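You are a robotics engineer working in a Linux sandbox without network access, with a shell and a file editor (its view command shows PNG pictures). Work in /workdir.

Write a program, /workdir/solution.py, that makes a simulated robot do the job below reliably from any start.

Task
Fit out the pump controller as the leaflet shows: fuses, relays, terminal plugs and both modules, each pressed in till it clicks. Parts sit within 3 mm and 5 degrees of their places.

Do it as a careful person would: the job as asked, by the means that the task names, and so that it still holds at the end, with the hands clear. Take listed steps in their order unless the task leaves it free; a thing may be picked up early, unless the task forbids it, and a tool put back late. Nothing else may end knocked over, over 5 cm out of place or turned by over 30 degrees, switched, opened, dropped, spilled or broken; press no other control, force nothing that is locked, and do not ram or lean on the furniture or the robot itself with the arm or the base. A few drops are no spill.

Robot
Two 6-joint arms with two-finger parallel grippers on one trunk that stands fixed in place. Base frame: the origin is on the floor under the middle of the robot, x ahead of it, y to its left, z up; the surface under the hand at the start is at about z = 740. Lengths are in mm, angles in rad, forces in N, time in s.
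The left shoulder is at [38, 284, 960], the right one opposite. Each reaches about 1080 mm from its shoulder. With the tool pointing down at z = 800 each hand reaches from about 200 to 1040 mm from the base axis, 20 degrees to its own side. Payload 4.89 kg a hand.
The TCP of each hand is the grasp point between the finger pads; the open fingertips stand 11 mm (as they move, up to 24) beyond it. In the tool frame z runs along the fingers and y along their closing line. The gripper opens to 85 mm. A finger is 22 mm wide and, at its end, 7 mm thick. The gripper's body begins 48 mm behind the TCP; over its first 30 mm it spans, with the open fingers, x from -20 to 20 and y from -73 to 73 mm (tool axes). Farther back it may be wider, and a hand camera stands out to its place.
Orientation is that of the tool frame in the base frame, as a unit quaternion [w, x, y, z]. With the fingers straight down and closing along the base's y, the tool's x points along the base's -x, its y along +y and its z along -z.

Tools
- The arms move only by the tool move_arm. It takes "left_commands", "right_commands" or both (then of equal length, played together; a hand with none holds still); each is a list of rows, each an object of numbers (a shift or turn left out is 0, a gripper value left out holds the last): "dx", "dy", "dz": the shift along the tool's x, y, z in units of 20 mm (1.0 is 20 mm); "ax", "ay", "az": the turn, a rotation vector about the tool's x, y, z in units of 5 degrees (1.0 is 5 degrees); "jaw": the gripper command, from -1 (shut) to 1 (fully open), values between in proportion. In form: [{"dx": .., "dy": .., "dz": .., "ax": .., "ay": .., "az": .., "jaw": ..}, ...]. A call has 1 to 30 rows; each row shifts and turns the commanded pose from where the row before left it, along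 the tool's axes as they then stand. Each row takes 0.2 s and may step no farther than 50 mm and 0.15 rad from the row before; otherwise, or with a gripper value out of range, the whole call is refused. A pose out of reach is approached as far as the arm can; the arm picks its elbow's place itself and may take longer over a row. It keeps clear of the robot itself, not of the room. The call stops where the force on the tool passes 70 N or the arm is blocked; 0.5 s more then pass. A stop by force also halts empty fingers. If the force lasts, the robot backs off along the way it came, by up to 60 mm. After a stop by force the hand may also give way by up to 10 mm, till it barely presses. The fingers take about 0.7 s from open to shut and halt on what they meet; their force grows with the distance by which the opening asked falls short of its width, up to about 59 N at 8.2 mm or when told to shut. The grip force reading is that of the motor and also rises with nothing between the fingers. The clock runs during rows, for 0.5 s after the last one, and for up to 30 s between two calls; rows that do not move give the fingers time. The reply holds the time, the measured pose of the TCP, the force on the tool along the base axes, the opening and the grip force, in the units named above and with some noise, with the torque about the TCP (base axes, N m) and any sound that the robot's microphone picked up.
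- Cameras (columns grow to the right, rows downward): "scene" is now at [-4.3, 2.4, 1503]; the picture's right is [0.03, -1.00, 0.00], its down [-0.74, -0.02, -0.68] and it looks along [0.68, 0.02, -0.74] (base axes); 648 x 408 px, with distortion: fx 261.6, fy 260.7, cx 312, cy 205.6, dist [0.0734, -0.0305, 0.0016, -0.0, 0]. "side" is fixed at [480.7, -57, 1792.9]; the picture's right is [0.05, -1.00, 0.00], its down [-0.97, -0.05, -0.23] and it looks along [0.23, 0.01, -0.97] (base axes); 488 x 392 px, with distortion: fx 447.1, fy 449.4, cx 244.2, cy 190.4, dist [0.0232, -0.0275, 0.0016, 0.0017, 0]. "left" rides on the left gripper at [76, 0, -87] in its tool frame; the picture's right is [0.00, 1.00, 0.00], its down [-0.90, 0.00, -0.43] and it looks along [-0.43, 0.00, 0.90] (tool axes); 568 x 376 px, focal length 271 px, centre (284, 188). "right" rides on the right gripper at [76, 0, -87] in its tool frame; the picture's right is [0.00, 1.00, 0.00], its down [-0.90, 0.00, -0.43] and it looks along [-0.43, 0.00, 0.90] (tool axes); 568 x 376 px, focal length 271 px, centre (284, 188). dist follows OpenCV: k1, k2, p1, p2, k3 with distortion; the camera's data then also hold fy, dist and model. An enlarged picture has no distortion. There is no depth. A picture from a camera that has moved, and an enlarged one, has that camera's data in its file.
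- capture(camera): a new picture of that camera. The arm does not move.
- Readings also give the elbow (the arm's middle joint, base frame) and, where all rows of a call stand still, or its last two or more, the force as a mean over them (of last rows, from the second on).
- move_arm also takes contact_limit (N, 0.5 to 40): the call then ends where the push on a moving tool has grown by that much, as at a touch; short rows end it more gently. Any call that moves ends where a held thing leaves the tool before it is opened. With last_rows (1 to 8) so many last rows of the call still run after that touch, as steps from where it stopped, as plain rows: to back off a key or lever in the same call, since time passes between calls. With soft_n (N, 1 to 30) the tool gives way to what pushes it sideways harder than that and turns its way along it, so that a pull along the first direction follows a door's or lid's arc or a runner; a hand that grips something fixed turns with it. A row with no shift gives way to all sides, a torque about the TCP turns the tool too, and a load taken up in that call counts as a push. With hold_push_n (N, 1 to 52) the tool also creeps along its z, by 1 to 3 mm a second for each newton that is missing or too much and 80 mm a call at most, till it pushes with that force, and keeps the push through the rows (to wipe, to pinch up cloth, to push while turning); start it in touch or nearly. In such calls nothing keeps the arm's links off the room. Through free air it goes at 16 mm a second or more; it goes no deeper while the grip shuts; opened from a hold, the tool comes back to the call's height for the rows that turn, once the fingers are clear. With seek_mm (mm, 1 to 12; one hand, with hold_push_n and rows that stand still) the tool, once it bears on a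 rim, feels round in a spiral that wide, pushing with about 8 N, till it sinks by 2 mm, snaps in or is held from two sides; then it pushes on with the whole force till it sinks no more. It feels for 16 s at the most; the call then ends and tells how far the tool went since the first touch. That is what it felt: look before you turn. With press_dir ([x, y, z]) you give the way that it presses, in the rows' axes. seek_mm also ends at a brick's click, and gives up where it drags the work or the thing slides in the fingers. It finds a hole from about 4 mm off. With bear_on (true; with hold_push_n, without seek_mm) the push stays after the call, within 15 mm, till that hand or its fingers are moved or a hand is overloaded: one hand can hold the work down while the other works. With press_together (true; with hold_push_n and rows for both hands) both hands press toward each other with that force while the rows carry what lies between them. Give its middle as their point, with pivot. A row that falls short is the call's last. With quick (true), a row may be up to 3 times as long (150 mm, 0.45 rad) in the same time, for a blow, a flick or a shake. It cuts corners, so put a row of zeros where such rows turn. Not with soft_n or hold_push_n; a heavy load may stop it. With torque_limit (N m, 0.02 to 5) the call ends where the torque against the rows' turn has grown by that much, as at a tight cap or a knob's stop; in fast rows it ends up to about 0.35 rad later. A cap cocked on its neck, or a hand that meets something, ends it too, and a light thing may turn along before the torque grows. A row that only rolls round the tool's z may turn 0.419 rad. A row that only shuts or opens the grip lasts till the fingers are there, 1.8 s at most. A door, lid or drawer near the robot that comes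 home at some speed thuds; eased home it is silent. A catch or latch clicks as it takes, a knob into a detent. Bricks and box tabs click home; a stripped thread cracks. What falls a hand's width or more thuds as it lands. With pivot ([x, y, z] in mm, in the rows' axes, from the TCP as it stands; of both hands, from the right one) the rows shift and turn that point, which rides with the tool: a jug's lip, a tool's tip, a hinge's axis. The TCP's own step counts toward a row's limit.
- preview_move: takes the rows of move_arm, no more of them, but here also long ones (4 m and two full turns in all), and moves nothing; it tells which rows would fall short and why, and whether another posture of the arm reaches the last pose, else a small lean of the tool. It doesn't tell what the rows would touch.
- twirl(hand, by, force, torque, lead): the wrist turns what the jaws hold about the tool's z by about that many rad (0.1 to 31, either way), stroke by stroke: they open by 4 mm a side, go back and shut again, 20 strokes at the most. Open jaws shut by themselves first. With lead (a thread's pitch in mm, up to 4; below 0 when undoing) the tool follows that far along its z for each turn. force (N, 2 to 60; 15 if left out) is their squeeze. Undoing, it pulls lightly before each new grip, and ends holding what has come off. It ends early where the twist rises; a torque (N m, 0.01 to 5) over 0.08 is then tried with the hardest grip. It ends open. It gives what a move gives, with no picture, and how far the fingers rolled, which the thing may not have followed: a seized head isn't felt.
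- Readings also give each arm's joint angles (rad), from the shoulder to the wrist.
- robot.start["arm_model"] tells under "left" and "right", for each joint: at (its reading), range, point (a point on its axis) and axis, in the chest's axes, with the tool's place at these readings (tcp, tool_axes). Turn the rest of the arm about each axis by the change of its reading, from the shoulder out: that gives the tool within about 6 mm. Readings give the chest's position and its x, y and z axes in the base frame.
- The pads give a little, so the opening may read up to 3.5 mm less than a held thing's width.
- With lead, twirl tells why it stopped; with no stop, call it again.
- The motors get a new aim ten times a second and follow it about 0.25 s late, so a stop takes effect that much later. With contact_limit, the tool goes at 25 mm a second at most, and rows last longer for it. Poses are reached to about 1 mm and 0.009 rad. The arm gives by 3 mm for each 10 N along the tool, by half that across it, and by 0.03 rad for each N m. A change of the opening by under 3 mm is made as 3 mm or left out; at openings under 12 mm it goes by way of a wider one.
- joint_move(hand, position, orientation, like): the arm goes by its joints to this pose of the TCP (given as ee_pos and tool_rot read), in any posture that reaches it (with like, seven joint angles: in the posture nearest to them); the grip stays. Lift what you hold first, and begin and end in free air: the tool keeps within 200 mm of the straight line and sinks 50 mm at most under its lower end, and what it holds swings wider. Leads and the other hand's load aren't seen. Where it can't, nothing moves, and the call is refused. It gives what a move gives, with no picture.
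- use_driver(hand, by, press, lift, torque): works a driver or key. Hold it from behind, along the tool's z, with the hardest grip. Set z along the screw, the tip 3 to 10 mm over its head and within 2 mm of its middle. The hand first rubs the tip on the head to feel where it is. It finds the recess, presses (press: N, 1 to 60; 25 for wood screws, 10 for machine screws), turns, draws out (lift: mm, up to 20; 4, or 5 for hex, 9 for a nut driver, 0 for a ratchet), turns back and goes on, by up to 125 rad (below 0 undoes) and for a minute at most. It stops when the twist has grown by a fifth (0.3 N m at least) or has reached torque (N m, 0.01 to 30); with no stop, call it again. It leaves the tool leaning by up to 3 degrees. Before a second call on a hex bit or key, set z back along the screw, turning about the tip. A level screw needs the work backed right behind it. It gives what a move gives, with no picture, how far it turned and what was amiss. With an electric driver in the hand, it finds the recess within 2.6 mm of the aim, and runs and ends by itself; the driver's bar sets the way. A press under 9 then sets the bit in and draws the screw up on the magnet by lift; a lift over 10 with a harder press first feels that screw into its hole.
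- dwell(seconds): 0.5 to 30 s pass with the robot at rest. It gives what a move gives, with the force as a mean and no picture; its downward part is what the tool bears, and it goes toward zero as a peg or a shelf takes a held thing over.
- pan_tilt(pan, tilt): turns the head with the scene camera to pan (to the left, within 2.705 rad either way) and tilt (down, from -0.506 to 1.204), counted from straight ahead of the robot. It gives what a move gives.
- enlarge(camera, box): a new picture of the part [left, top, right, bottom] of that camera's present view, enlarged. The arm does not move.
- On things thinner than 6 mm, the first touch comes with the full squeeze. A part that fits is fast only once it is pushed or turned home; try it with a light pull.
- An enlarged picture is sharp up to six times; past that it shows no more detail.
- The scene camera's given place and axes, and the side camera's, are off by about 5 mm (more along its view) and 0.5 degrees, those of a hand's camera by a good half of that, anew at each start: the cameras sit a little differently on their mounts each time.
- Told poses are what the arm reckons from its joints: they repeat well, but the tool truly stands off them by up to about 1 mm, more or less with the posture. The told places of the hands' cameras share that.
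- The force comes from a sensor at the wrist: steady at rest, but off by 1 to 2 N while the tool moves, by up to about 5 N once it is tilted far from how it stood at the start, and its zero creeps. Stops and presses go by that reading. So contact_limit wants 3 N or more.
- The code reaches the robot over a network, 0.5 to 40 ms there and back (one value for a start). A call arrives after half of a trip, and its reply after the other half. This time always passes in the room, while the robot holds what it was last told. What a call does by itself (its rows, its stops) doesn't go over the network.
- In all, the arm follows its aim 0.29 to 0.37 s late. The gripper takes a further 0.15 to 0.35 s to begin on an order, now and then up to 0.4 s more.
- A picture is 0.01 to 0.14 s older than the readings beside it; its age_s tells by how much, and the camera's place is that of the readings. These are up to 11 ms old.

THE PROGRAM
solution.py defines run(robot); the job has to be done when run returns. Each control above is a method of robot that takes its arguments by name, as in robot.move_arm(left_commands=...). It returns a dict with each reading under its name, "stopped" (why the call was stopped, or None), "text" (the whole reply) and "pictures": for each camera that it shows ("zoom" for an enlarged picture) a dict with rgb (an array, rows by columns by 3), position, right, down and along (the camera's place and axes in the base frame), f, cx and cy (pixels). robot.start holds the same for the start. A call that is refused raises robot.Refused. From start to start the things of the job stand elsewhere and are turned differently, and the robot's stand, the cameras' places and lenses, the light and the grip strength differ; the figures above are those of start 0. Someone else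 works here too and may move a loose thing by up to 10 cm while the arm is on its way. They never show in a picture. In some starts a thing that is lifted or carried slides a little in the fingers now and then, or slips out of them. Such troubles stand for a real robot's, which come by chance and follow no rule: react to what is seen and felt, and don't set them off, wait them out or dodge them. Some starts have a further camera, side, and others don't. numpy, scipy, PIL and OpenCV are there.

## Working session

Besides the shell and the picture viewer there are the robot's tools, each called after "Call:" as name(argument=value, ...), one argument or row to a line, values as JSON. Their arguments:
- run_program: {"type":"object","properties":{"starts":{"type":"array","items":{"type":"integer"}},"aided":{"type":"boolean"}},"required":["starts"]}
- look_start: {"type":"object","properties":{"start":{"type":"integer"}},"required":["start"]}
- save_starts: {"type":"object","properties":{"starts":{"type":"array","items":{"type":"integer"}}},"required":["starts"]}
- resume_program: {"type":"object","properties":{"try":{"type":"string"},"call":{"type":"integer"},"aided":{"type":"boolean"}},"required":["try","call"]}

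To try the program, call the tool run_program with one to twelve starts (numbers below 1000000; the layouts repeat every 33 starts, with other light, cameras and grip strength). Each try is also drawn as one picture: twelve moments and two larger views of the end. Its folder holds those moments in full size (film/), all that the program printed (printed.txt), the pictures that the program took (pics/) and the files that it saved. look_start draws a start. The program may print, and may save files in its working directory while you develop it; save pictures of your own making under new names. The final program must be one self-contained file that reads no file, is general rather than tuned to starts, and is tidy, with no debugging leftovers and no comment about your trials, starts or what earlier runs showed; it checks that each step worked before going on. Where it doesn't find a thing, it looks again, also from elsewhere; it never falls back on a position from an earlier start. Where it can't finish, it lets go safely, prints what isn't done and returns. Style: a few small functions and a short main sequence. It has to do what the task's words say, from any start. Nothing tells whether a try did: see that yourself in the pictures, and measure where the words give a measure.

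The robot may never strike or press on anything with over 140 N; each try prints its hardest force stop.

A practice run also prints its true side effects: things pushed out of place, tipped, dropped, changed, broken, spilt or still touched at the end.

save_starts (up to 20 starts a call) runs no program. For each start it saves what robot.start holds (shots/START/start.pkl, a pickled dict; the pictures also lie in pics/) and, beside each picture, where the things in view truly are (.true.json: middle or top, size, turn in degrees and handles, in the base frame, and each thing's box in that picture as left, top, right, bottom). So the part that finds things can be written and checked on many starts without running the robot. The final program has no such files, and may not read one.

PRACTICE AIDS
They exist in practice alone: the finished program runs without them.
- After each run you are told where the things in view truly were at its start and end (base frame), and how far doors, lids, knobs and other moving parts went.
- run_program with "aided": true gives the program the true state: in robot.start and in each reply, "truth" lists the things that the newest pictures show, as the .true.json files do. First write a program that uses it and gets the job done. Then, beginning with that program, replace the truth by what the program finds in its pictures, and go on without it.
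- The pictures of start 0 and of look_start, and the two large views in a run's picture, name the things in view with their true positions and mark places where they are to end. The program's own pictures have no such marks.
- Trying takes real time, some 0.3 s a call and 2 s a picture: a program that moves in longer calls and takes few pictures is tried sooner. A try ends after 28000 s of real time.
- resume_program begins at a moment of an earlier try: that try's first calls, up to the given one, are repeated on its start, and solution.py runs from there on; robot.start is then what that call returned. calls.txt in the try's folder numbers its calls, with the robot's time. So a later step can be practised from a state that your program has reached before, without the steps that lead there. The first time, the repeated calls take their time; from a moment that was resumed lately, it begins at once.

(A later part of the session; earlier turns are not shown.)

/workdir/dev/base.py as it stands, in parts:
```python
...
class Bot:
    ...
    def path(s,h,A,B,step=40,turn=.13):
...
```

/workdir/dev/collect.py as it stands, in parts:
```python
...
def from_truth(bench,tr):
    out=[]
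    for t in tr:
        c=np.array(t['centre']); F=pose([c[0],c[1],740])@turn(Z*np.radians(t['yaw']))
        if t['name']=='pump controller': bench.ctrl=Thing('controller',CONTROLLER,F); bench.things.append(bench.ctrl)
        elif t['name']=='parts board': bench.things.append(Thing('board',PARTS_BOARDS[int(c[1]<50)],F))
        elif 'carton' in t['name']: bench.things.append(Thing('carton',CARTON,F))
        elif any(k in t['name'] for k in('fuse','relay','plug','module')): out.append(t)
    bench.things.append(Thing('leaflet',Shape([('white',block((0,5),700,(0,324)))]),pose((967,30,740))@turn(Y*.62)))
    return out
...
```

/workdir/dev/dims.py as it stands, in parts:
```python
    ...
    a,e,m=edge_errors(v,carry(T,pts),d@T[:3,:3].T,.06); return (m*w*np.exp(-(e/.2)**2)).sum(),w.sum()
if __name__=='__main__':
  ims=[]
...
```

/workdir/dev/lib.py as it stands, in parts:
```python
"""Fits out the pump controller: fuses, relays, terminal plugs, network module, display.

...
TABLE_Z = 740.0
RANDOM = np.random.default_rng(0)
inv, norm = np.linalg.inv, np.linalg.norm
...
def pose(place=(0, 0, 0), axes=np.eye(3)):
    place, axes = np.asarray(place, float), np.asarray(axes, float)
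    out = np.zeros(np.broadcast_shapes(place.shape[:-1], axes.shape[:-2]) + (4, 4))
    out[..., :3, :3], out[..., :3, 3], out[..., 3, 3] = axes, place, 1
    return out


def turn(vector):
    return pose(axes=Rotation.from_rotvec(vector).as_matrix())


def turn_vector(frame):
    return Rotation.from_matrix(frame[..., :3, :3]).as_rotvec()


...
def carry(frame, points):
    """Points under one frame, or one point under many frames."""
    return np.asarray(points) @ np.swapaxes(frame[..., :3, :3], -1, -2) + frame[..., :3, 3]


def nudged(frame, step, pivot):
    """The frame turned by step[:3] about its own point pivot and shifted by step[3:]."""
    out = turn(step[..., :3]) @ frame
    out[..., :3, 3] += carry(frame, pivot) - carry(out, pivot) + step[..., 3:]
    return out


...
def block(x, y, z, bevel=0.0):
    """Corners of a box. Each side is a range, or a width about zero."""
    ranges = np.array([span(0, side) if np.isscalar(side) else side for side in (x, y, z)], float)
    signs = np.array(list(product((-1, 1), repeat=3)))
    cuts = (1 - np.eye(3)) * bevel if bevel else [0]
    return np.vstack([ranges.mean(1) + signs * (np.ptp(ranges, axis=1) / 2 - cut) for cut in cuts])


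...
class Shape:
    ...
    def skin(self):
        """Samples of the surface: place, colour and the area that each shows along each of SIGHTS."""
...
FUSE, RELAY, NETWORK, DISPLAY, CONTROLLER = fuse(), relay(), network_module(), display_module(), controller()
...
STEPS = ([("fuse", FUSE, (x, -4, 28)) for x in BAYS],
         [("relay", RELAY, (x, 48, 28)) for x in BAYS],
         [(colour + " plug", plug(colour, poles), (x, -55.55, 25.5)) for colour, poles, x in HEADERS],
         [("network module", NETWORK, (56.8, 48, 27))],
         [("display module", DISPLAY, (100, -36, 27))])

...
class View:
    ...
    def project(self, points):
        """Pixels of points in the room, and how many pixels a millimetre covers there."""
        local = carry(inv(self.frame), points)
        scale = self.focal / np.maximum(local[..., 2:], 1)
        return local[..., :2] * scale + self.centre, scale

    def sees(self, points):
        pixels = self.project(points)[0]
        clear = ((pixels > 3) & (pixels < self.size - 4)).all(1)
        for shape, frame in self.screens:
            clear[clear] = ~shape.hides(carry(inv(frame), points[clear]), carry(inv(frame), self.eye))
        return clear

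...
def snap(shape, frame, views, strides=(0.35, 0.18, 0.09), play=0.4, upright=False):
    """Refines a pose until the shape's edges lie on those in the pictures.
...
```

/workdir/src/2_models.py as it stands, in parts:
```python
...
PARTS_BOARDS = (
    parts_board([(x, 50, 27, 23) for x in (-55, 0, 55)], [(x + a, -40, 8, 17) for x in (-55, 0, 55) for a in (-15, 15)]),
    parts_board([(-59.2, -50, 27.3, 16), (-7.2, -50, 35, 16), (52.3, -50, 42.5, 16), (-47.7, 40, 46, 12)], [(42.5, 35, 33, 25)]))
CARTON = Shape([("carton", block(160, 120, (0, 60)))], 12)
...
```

View /tmp/m2.png

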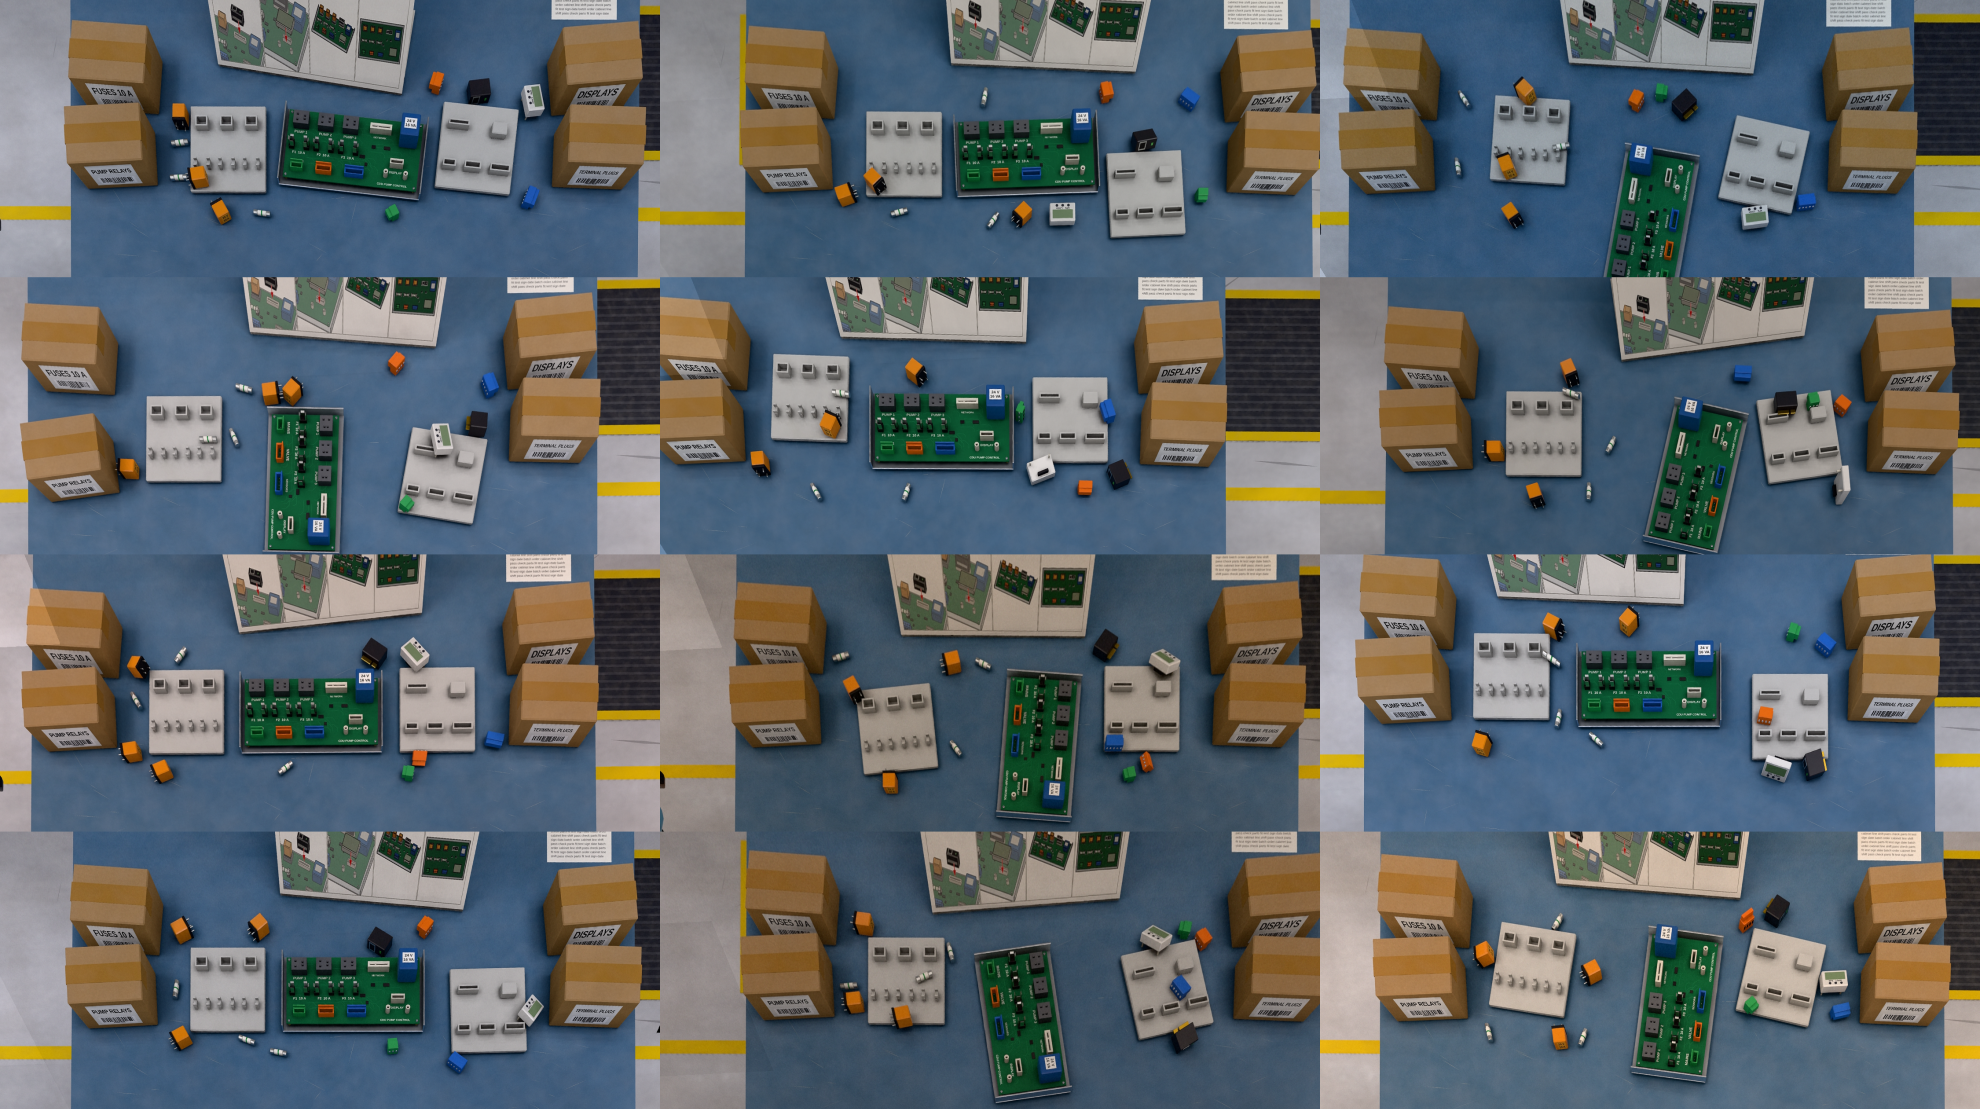

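```bash
cd /workdir && export OMP_NUM_THREADS=1 && cat > dev/label.py <<'E'
import sys,pickle,glob,time; sys.path[:0]=['dev','tools']
from lib import *; from mont import mont
np.set_printoptions(precision=2,suppress=True,linewidth=200)
def calib(cams,seen,guess):
    pts=block(200,100,(25,25))
    def un(x): return pose(x[3:6])@turn(x[:3]),nudged(guess,x[6:],(0,0,0))
    def res(x):
        E,T=un(x); return np.r_[np.ravel([carry(c@E@m,pts)-carry(T,pts) for c,m in zip(cams,seen)])/3,(T[2,3]-TABLE_Z)*W]
    r=least_squares(res,np.zeros(12)); return *un(r.x),np.sqrt(np.mean(r.fun**2))*3
PL={23:STEPS[2][0][1],30:STEPS[2][1][1],38:STEPS[2][2][1]}
def shape_of(t): return {'pump fuse':FUSE,'pump relay':RELAY,'network module':NETWORK,'display module':DISPLAY}.get(t['name']) or PL[round(t['size'][0])]
if __name__=='__main__':
  for f in sorted(glob.glob('runs/00[89]*/data.pkl'))[int(sys.argv[1])::2]:
    D=pickle.load(open(f,'rb')); t=[t for t in D['truth'] if 'controller' in t['name']][0]; T0=pose([*t['centre'][:2],740])@turn(Z*np.radians(t['yaw'])); E={}; out=[]
    for h in('left','right'):
        S=[s for s in D['shots'] if s['hand']==h and s['tag']=='ctrl']; t0=time.time()
        R=[snap(CONTROLLER,T0,[View(s,s['C'])],(1.5,.8,.4,.25),play=.01) for s in S]
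        for W in (0,.5):
            E[h],T,rms=calib([s['C'] for s in S],[inv(s['C'])@r[0] for s,r in zip(S,R)],T0)
            if W==0: print(f[5:16],h,np.array([r[1] for r in R]),E[h][:3,3],np.degrees(turn_vector(E[h])),T[:3,3]-T0[:3,3],np.degrees(turn_vector(T@inv(T0))),'rms %.2f'%rms,'%.1fs'%(time.time()-t0),flush=True)
        out+=[('ctrl',None,r[0],[D['shots'].index(s) if 0 else [id(a) for a in D['shots']].index(id(s))],r[1],[s['C']]) for s,r in zip(S,R)]
    for t in D['truth']:
        I=[i for i,s in enumerate(D['shots']) if s['tag']==t['name'] and norm(s['point']-t['centre'])<1]
        if not I: continue
        sh=shape_of(t); V=[View(D['shots'][i],D['shots'][i]['C']@E[D['shots'][i]['hand']]) for i in I]; R=[]
        for a in np.arange(0,360,30 if 4<t['tilt']%90<86 else 90 if t['tilt']>5 else 360):
            Q=turn(np.radians(t['tilt'])*np.array([np.cos(np.radians(a)),np.sin(np.radians(a)),0]))
            for k in ((0,) if abs(Q[2,0])<.9 else range(0,360,30)):
                F=pose(t['centre'])@turn(Z*(np.radians(t['yaw']+k)-np.arctan2(Q[1,0],Q[0,0])))@Q@pose(-sh.middle); R.append(snap(sh,F,V,(.6,.35,.18)))
        r=max(R,key=lambda r:r[1]); r=snap(sh,r[0],V); out.append((t['name'],t,r[0],I,r[1],[v.frame for v in V]))
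    print('   ',np.array([o[4] for o in out[10:]]),flush=True); pickle.dump((E,out),open(f.replace('data','label'),'wb'))
E
(python3 dev/label.py 0 > /tmp/l0 2>&1 &  python3 dev/label.py 1 > /tmp/l1 2>&1; wait); cat /tmp/l0 /tmp/l1
```

```text
008_start1/ left [0.87 0.79 0.87 0.83 0.87] [0.58 0.09 5.53] [ 0.13  0.05 -0.11] [-0.48  0.39 -0.75] [ 0.03 -0.18 -0.19] rms 0.27 0.7s
008_start1/ right [0.82 0.79 0.78 0.8  0.81] [ 1.06 -2.38  1.62] [-0.16  0.14 -0.12] [-0.69  2.2  -0.13] [ 0.14 -0.07  0.14] rms 0.20 0.7s
    [0.82 0.77 0.62 0.78 0.82 0.78 0.59 0.73 0.55 0.86 0.77]
008_start3/ left [0.81 0.79 0.79 0.83 0.79] [-2.17  2.76  1.05] [-0.15  0.18  0.33] [-0.6   0.92 -0.37] [ 0.14  0.15 -0.15] rms 0.32 0.6s
008_start3/ right [0.82 0.77 0.78 0.73 0.78] [-0.03 -0.07 -4.49] [-0.08  0.09  0.09] [-0.56  0.51 -1.09] [-0.17  0.15 -0.17] rms 0.22 0.8s
    [0.8  0.74 0.8  0.73 0.8  0.76 0.57 0.67 0.57 0.8  0.78]
009_start10 left [0.79 0.77 0.79 0.75 0.81] [ 1.96 -1.83 -1.36] [-0.24 -0.29  0.17] [ 0.61  0.52 -0.02] [ 0.09 -0.04 -0.57] rms 0.26 0.6s
009_start10 right [0.84 0.81 0.81 0.79 0.83] [0.56 3.1  3.67] [-0.02  0.52 -0.32] [-0.13  0.52 -0.92] [ 0.03  0.01 -0.23] rms 0.26 0.6s
    [0.75 0.7  0.04 0.69 0.76 0.72 0.62 0.68 0.63 0.85 0.83]
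009_start12 left [0.81 0.8  0.72 0.82 0.74] [ 1.79  3.26 -1.48] [-0.28 -0.25  0.4 ] [ 0.33 -0.15 -0.32] [-0.24  0.03 -0.22] rms 0.32 0.6s
009_start12 right [0.78 0.77 0.74 0.77 0.69] [ 1.06 -1.06 -4.03] [0.04 0.09 0.19] [ 0.19 -0.04 -1.41] [ 0.1  -0.05  0.09] rms 0.24 0.6s
    [0.74 0.68 0.78 0.51 0.75 0.6  0.62 0.64 0.57 0.76 0.78]
009_start22 left [0.84 0.77 0.76 0.86 0.83] [-0.31  0.33  0.42] [-0.13  0.05 -0.2 ] [-0.21  0.17 -0.83] [-0.05  0.11 -0.06] rms 0.29 0.5s
009_start22 right [0.8  0.8  0.72 0.77 0.69] [-1.3   2.39  0.03] [ 0.13 -0.06 -0.1 ] [-0.19  0.78 -0.98] [ 0.04 -0.03 -0.05] rms 0.19 0.5s
    [0.83 0.72 0.79 0.74 0.78 0.73 0.59 0.62 0.55 0.79 0.68]
009_start32 left [0.84 0.76 0.75 0.84 0.83] [ 1.33 -2.93  2.3 ] [ 0.04  0.17 -0.17] [-0.1  -0.67  0.28] [-0.02 -0.15  0.27] rms 0.15 0.7s
009_start32 right [0.77 0.78 0.67 0.77 0.73] [1.16 0.52 4.68] [-0.01 -0.05  0.39] [-0.45 -0.65 -0.54] [-0.07 -0.12 -0.15] rms 0.19 0.7s
    [0.76 0.73 0.81 0.75 0.78 0.72 0.58 0.65 0.49 0.78 0.75]
009_start6/ left [0.8  0.84 0.72 0.81 0.76] [-0.21  0.99 -1.24] [ 0.07 -0.11  0.19] [ 0.27 -0.24 -0.36] [ 0.03 -0.18  0.04] rms 0.21 0.6s
009_start6/ right [0.8  0.81 0.76 0.78 0.8 ] [ 0.7   0.71 -9.52] [ 0.03  0.43 -0.33] [ 0.09 -0.75 -0.82] [0.03 0.15 0.41] rms 0.28 0.6s
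    [0.78 0.69 0.74 0.67 0.73 0.72 0.62 0.66 0.61 0.84 0.63]
009_start8/ left [0.82 0.79 0.77 0.82 0.73] [2.46 0.32 1.97] [ 0.28  0.15 -0.34] [ 0.45  0.12 -0.64] [ 0.24 -0.13  0.76] rms 0.23 0.6s
009_start8/ right [0.82 0.8  0.75 0.8  0.74] [-0.72 -2.35  0.63] [-0.11  0.   -0.08] [ 0.56  0.17 -0.75] [ 0.01 -0.21  0.25] rms 0.32 0.6s
    [0.63 0.69 0.56 0.75 0.8  0.52 0.63 0.67 0.66 0.81 0.75]
008_start2/ left [0.83 0.81 0.79 0.8  0.79] [-1.91 -2.21  3.33] [-0.02 -0.11 -0.03] [ 0.22 -0.37 -0.48] [ 0.02  0.04 -0.18] rms 0.22 0.7s
008_start2/ right [0.77 0.74 0.7  0.77 0.7 ] [-0.77  0.13  1.96] [-0.   -0.05  0.17] [ 0.3  -0.63 -0.42] [ 0.14 -0.11 -0.33] rms 0.28 0.6s
    [0.82 0.74 0.8  0.73 0.8  0.74 0.56 0.39 0.51 0.72 0.62]
008_start5/ left [0.83 0.79 0.81 0.85 0.82] [-2.84  0.03  4.03] [-0.31 -0.38  0.3 ] [-0.23  0.98 -0.51] [0.18 0.1  0.08] rms 0.40 0.6s
008_start5/ right [0.82 0.79 0.81 0.79 0.82] [ 1.69  5.26 -2.18] [ 0.43  0.07 -0.1 ] [-0.77 -0.02 -0.33] [-0.26  0.06  0.47] rms 0.37 0.6s
    [0.83 0.74 0.8  0.76 0.79 0.74 0.65 0.6  0.53 0.83 0.83]
009_start11 left [0.77 0.73 0.74 0.71 0.72] [ 1.43 -1.22 -5.72] [-0.01 -0.45 -0.32] [ 0.08  0.24 -0.76] [ 0.03  0.1  -0.12] rms 0.27 0.5s
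009_start11 right [0.73 0.68 0.74 0.76 0.74] [-0.94  1.02  2.15] [ 0.09 -0.05  0.07] [-0.59  0.14 -1.24] [-0.11 -0.01  0.18] rms 0.28 0.5s
    [0.74 0.65 0.75 0.67 0.75 0.66 0.53 0.58 0.5  0.72 0.77]
009_start21 left [0.78 0.72 0.67 0.77 0.68] [-0.52  1.33 -2.57] [ 0.49  0.14 -0.57] [ 0.09  0.62 -0.42] [0.08 0.03 0.39] rms 0.23 0.6s
009_start21 right [0.84 0.86 0.84 0.79 0.81] [ 4.47  1.33 -0.77] [0.44 0.18 0.12] [ 0.27  0.94 -0.87] [0.11 0.03 0.07] rms 0.15 0.6s
    [0.73 0.66 0.48 0.69 0.72 0.63 0.71 0.67 0.66 0.84 0.77]
009_start30 left [0.82 0.79 0.75 0.84 0.78] [-1.6   1.45 -0.79] [-0.03  0.23  0.08] [ 0.72 -0.02 -0.46] [-0.23 -0.06  0.56] rms 0.27 0.5s
009_start30 right [0.76 0.75 0.73 0.76 0.69] [-1.84  1.58 -3.84] [ 0.35 -0.    0.7 ] [ 1.09 -0.28 -0.94] [-0.39 -0.06 -0.12] rms 0.28 0.5s
    [0.79 0.72 0.82 0.73 0.56 0.74 0.59 0.63 0.51 0.82 0.66]
009_start4/ left [0.86 0.8  0.78 0.86 0.85] [ 1.77  0.97 -0.63] [-0.07  0.16  0.04] [ 0.52  0.5  -0.45] [-0.07  0.   -0.37] rms 0.30 0.6s
009_start4/ right [0.78 0.72 0.72 0.77 0.5 ] [ 2.75 -1.19 -4.74] [0.22 0.02 0.06] [ 0.42 -0.01 -1.92] [ 0.25  0.   -0.65] rms 0.65 0.7s
    [0.78 0.31 0.79 0.79 0.82 0.8  0.59 0.65 0.56 0.74 0.68]
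009_start7/ left [0.79 0.76 0.77 0.74 0.81] [ 2.61  0.23 -4.64] [ 0.16  0.14 -0.42] [-0.77 -0.44 -1.92] [-0.06  0.09  0.1 ] rms 0.25 0.6s
009_start7/ right [0.84 0.82 0.81 0.82 0.84] [ 1.49 -1.53  3.99] [-0.39 -0.16 -0.01] [-0.66 -0.13 -0.74] [-0.04  0.08  0.06] rms 0.22 0.6s
    [0.8  0.69 0.76 0.67 0.74 0.67 0.68 0.65 0.63 0.88 0.75]
009_start9/ left [0.84 0.86 0.81 0.86 0.83] [-1.02  0.33 -0.12] [ 0.06 -0.12  0.14] [ 0.37 -0.15 -0.69] [ 0.09 -0.06 -0.34] rms 0.15 0.6s
009_start9/ right [0.84 0.84 0.83 0.78 0.82] [ 2.26 -0.3  -0.67] [ 0.03  0.26 -0.04] [-0.13 -0.52 -1.53] [ 0.2   0.04 -0.32] rms 0.26 0.6s
    [0.81 0.78 0.83 0.78 0.84 0.75 0.7  0.58 0.61 0.86 0.84]
```

```bash
cd /workdir && export OMP_NUM_THREADS=1 && cat > dev/colours.py <<'E'
import sys,pickle,glob,time; sys.path[:0]=['dev','tools']
from label import *
from collections import defaultdict
S=defaultdict(list); zz=defaultdict(list)
for n,f in enumerate(sorted(glob.glob('runs/00[89]*/data.pkl'))):
    D=pickle.load(open(f,'rb')); E,L=pickle.load(open(f.replace('data','label'),'rb'))
    fix=[]
    for t in D['truth']:
        F=pose([*t['centre'][:2],740])@turn(Z*np.radians(t['yaw']))
        if t['name']=='parts board': fix.append((PARTS_BOARDS[int(F[1,3]<50)],F))
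        if 'carton' in t['name']: fix.append((CARTON,F))
        if 'controller' in t['name']: ct=(CONTROLLER,F)
    parts=[(shape_of(l[1]),l[2]) for l in L if l[1]]
    for name,t,T,I,sup,Cs in L:
        if sup<.5: continue
        sh=shape_of(t) if t else CONTROLLER
        if t and t['foot_top_z'][0]==740 and t['tilt']%90==0: zz[name].append(min(carry(T,c)[:,2].min() for _,c in sh.solids))
        for i,C in zip(I,Cs):
            s=D['shots'][i]; v=View(s,C,fix+parts+[ct]*bool(t)); img=cv2.GaussianBlur(v.rgb,(0,0),1 if t else .3)
            tab=np.c_[RANDOM.uniform(-90,90,(150,2))+T[:2,3],np.full(150,740.1)]
            items=[(carry(F,a.skin[0]),a.skin[1]) for a,F in [(sh,T)]+fix*bool(t)]+[(tab,np.array(['table']*150))]*bool(t)
            for P,col in items:
                ok=v.sees(P); px=np.round(v.project(P[ok])[0]).astype(int); c=img[px[:,1],px[:,0]]
                for k in set(col[ok]): a=c[col[ok]==k]; S[k+('' if t else '*')].append(np.c_[a,np.full((len(a),3),(n,s['hand']=='left',i))])
S={k:np.vstack(v) for k,v in S.items()}; pickle.dump(S,open('/tmp/col.pkl','wb'))
for k,v in zz.items(): print(k,len(v),np.mean(v).round(2),np.std(v).round(2))
M=np.array([[1,-1,0],[0,-1,1],[1/3,1/3,1/3]])
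im=np.full((700,1800,3),255,np.uint8)
for k,v in sorted(S.items()):
    q=np.log(v[:,:3]+12)@M.T; print('%-8s'%k,len(v),np.median(v[:,:3],0).round(),*np.percentile(q,(10,50,90),axis=0).T)
    if k in('steel','steel*','hole','hole*','black*'): continue
    for j in RANDOM.choice(len(v),600):
        c=np.clip(np.median(v[:,:3],0)[::-1]*1.2,0,220).tolist() if j%1==0 else 0
        cv2.circle(im,(int(550+q[j,0]*330),int(250-q[j,1]*250)),1,c,-1); cv2.circle(im,(int(1350+(q[j,0]-q[j,1])*180),int(700-(q[j,2]-2.4)*210)),1,c,-1)
cv2.imwrite('/tmp/m.png',im)
E
python3 dev/colours.py
```

```text
pump relay 32 741.17 0.36
pump fuse 34 740.86 0.45
terminal plug 34 740.82 0.45
network module 10 740.43 0.4
display module 2 740.98 0.11
amber    21123 [176. 103.  18.] [0.35 0.5  0.55] [-1.77 -1.25 -0.33] [3.87 4.46 4.94]
black    20141 [30. 28. 31.] [-0.28  0.04  0.21] [-0.14  0.1   0.33] [2.89 3.73 4.35]
black*   12121 [12. 30. 19.] [-1.01 -0.29  0.06] [-0.56 -0.23  0.04] [2.74 3.44 4.72]
blue     9437 [ 31.  77. 149.] [-1.24 -0.74 -0.43] [0.5  0.61 0.69] [3.8  4.45 4.76]
blue*    28269 [ 19.  60. 104.] [-1.41 -0.79 -0.04] [0.04 0.46 0.58] [3.5  4.15 4.87]
board*   261414 [25. 76. 48.] [-1.25 -0.84 -0.  ] [-0.57 -0.39  0.01] [3.61 4.05 4.68]
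carton   2076 [80. 58. 30.] [0.03 0.28 0.34] [-0.77 -0.56 -0.01] [3.8  4.15 4.71]
gold     1326 [127.  99.  14.] [0.14 0.24 0.29] [-1.82 -1.38 -0.52] [3.57 4.32 5.  ]
green    9170 [ 40. 114.  65.] [-1.51 -0.9  -0.4 ] [-0.65 -0.5  -0.13] [3.57 4.39 4.74]
green*   3411 [16. 83. 39.] [-1.7  -1.17 -0.67] [-0.84 -0.6  -0.42] [3.35 3.92 4.6 ]
grey     1638 [176. 175. 174.] [-0.01  0.    0.02] [-0.02 -0.01  0.  ] [4.62 5.23 5.36]
hole     57 [71. 70. 67.] [0.   0.02 0.04] [-0.08 -0.03 -0.01] [3.89 4.4  4.71]
hole*    19478 [51. 52. 54.] [-0.65  0.01  0.11] [-0.45  0.01  0.21] [3.12 4.15 5.1 ]
orange   8078 [177.  80.  15.] [0.57 0.74 0.8 ] [-1.66 -1.21 -0.33] [3.89 4.35 4.68]
orange*  5120 [145.  70.  19.] [0.41 0.65 0.82] [-1.49 -0.92 -0.54] [3.68 4.29 4.77]
screen   3717 [101. 115.  86.] [-0.26 -0.13 -0.08] [-0.39 -0.26 -0.18] [4.27 4.72 4.97]
slate*   22001 [70. 71. 72.] [-0.56 -0.03  0.04] [-0.24  0.02  0.1 ] [3.21 4.42 4.71]
steel    23300 [ 94.  97. 104.] [-0.46 -0.04  0.05] [-0.05  0.04  0.27] [4.02 4.69 5.31]
steel*   385734 [28. 76. 51.] [-1.23 -0.72  0.02] [-0.54 -0.33  0.11] [3.56 4.09 5.04]
table    38345 [ 74.  96. 120.] [-0.36 -0.23  0.03] [-0.03  0.2   0.28] [4.25 4.67 5.13]
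white    25692 [166. 162. 157.] [-0.07  0.01  0.06] [-0.07 -0.    0.07] [4.46 5.16 5.45]
white*   13926 [160. 158. 146.] [-0.12  0.01  0.06] [-0.22 -0.08 -0.  ] [4.21 5.11 5.48]
```

View /tmp/m.png

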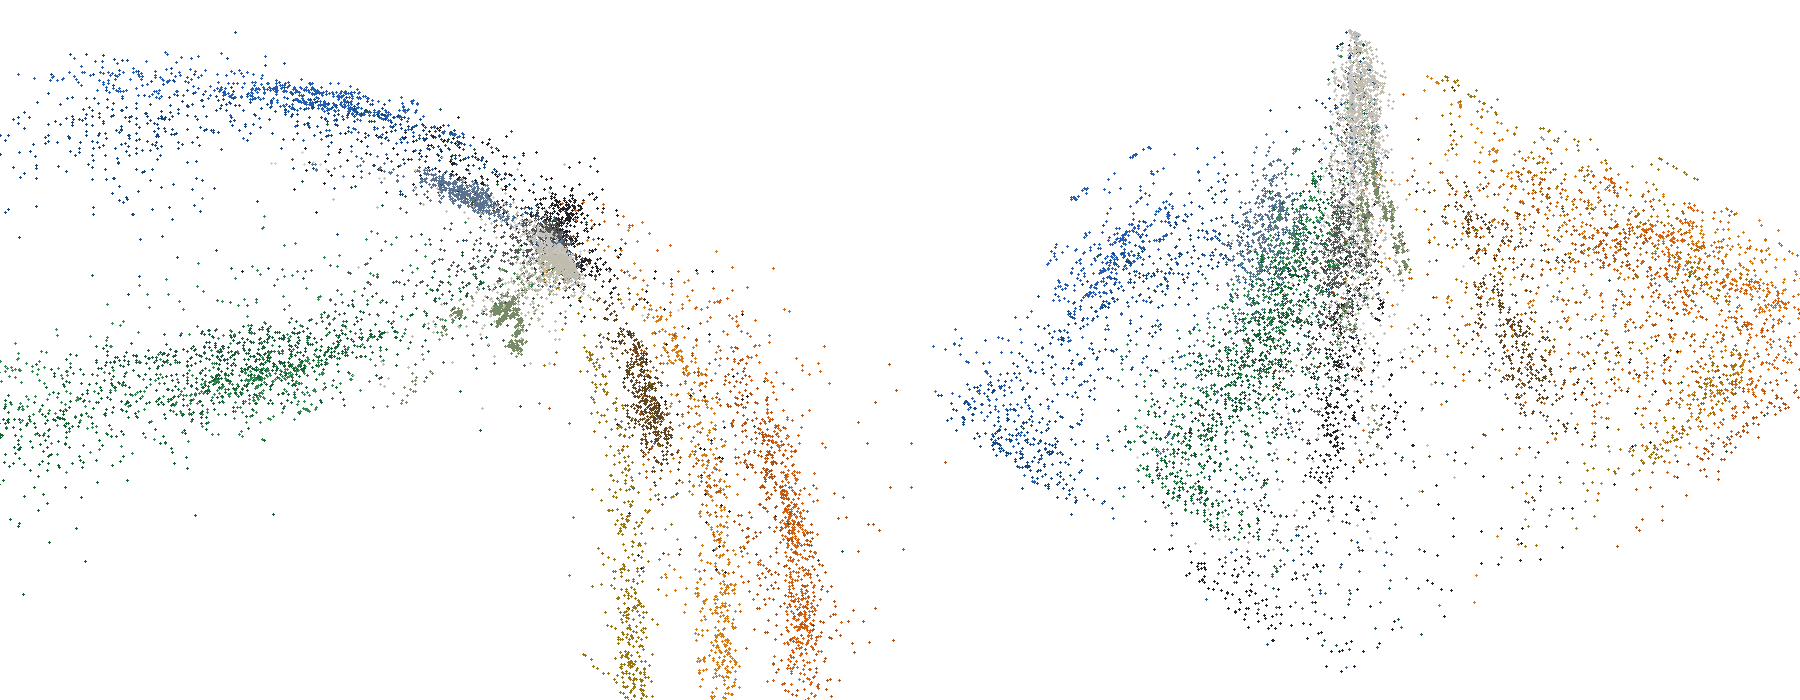

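```bash
cd /workdir && export OMP_NUM_THREADS=1 && python3 - <<'E'
import pickle,numpy as np,cv2
S=pickle.load(open('/tmp/col.pkl','rb'))
im=np.full((560,1700,3),255,np.uint8); R=np.random.default_rng(0)
for k,v in sorted(S.items()):
    q=cv2.cvtColor(np.float32(v[None,:,:3]/255),cv2.COLOR_RGB2HSV)[0]*[1,100,100]
    print('%-8s'%k,*np.percentile(q,(3,15,50,85,97),axis=0).T.astype(int))
    if k in('steel','steel*','hole','hole*','black*'): continue
    c=np.clip(np.median(v[:,:3],0)[::-1]*1.2,0,200).tolist()
    for j in R.choice(len(v),900):
        cv2.circle(im,(int(q[j,0]*3.2),int(550-q[j,1]*5.4)),1,c,-1); cv2.circle(im,(int(1180+q[j,2]*5),int(550-q[j,1]*5.4)),1,c,-1)
for h in range(0,360,20): cv2.putText(im,str(h),(int(h*3.2),558),0,.4,(0,0,255))
cv2.imwrite('/tmp/m.png',im)
E
```

```text
amber    [18 25 31 33 36] [37 60 89 96 98] [25 37 69 87 99]
black    [ 10  25 231 282 342] [ 4  9 23 81 93] [ 1  6 14 26 42]
black*   [ 26  75 140 179 300] [ 2 10 55 97 99] [ 1  3 11 30 67]
blue     [212 214 216 219 222] [55 69 80 94 98] [26 37 58 71 92]
blue*    [ 38 202 212 219 245] [ 3 46 80 99 99] [11 23 40 61 89]
board*   [ 29 129 146 154 239] [ 5 19 67 83 98] [ 7 22 30 41 72]
carton   [ 27  31  34  37 217] [ 7 44 65 76 85] [15 22 31 51 63]
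gold     [36 41 43 45 50] [37 64 90 98 99] [12 24 49 83 99]
green    [116 132 140 153 179] [15 48 65 89 96] [16 23 44 57 71]
green*   [128 134 139 143 147] [45 58 79 98 99] [16 21 32 50 63]
grey     [  7  19  44 213 348] [ 0  0  1  4 29] [24 43 69 78 82]
hole     [17 28 40 48 60] [ 1  2  5  9 17] [13 16 27 37 42]
hole*    [ 14  29 210 249 329] [ 2  7 16 82 99] [ 1  9 23 56 79]
orange   [ 12  20  23  24 234] [27 78 91 97 99] [29 44 69 86 99]
orange*  [17 21 23 28 39] [60 72 85 99 99] [22 33 56 77 92]
screen   [ 66  79  93 106 126] [ 8 20 24 34 51] [17 35 44 56 68]
slate*   [ 17 105 199 250 329] [ 1  5 11 57 93] [ 4 10 29 38 45]
steel    [ 12  33 207 221 339] [ 0  3 12 53 74] [16 27 42 68 92]
steel*   [ 24 128 148 216 266] [ 2  9 63 82 98] [ 6 20 30 50 87]
table    [ 21 182 210 214 324] [ 2  8 38 50 67] [21 34 47 62 75]
white    [ 13  25 105 247 345] [ 0  2  6 14 36] [20 37 65 85 98]
white*   [ 22  33  55 127 278] [ 0  4 11 22 42] [16 29 63 87 99]
```

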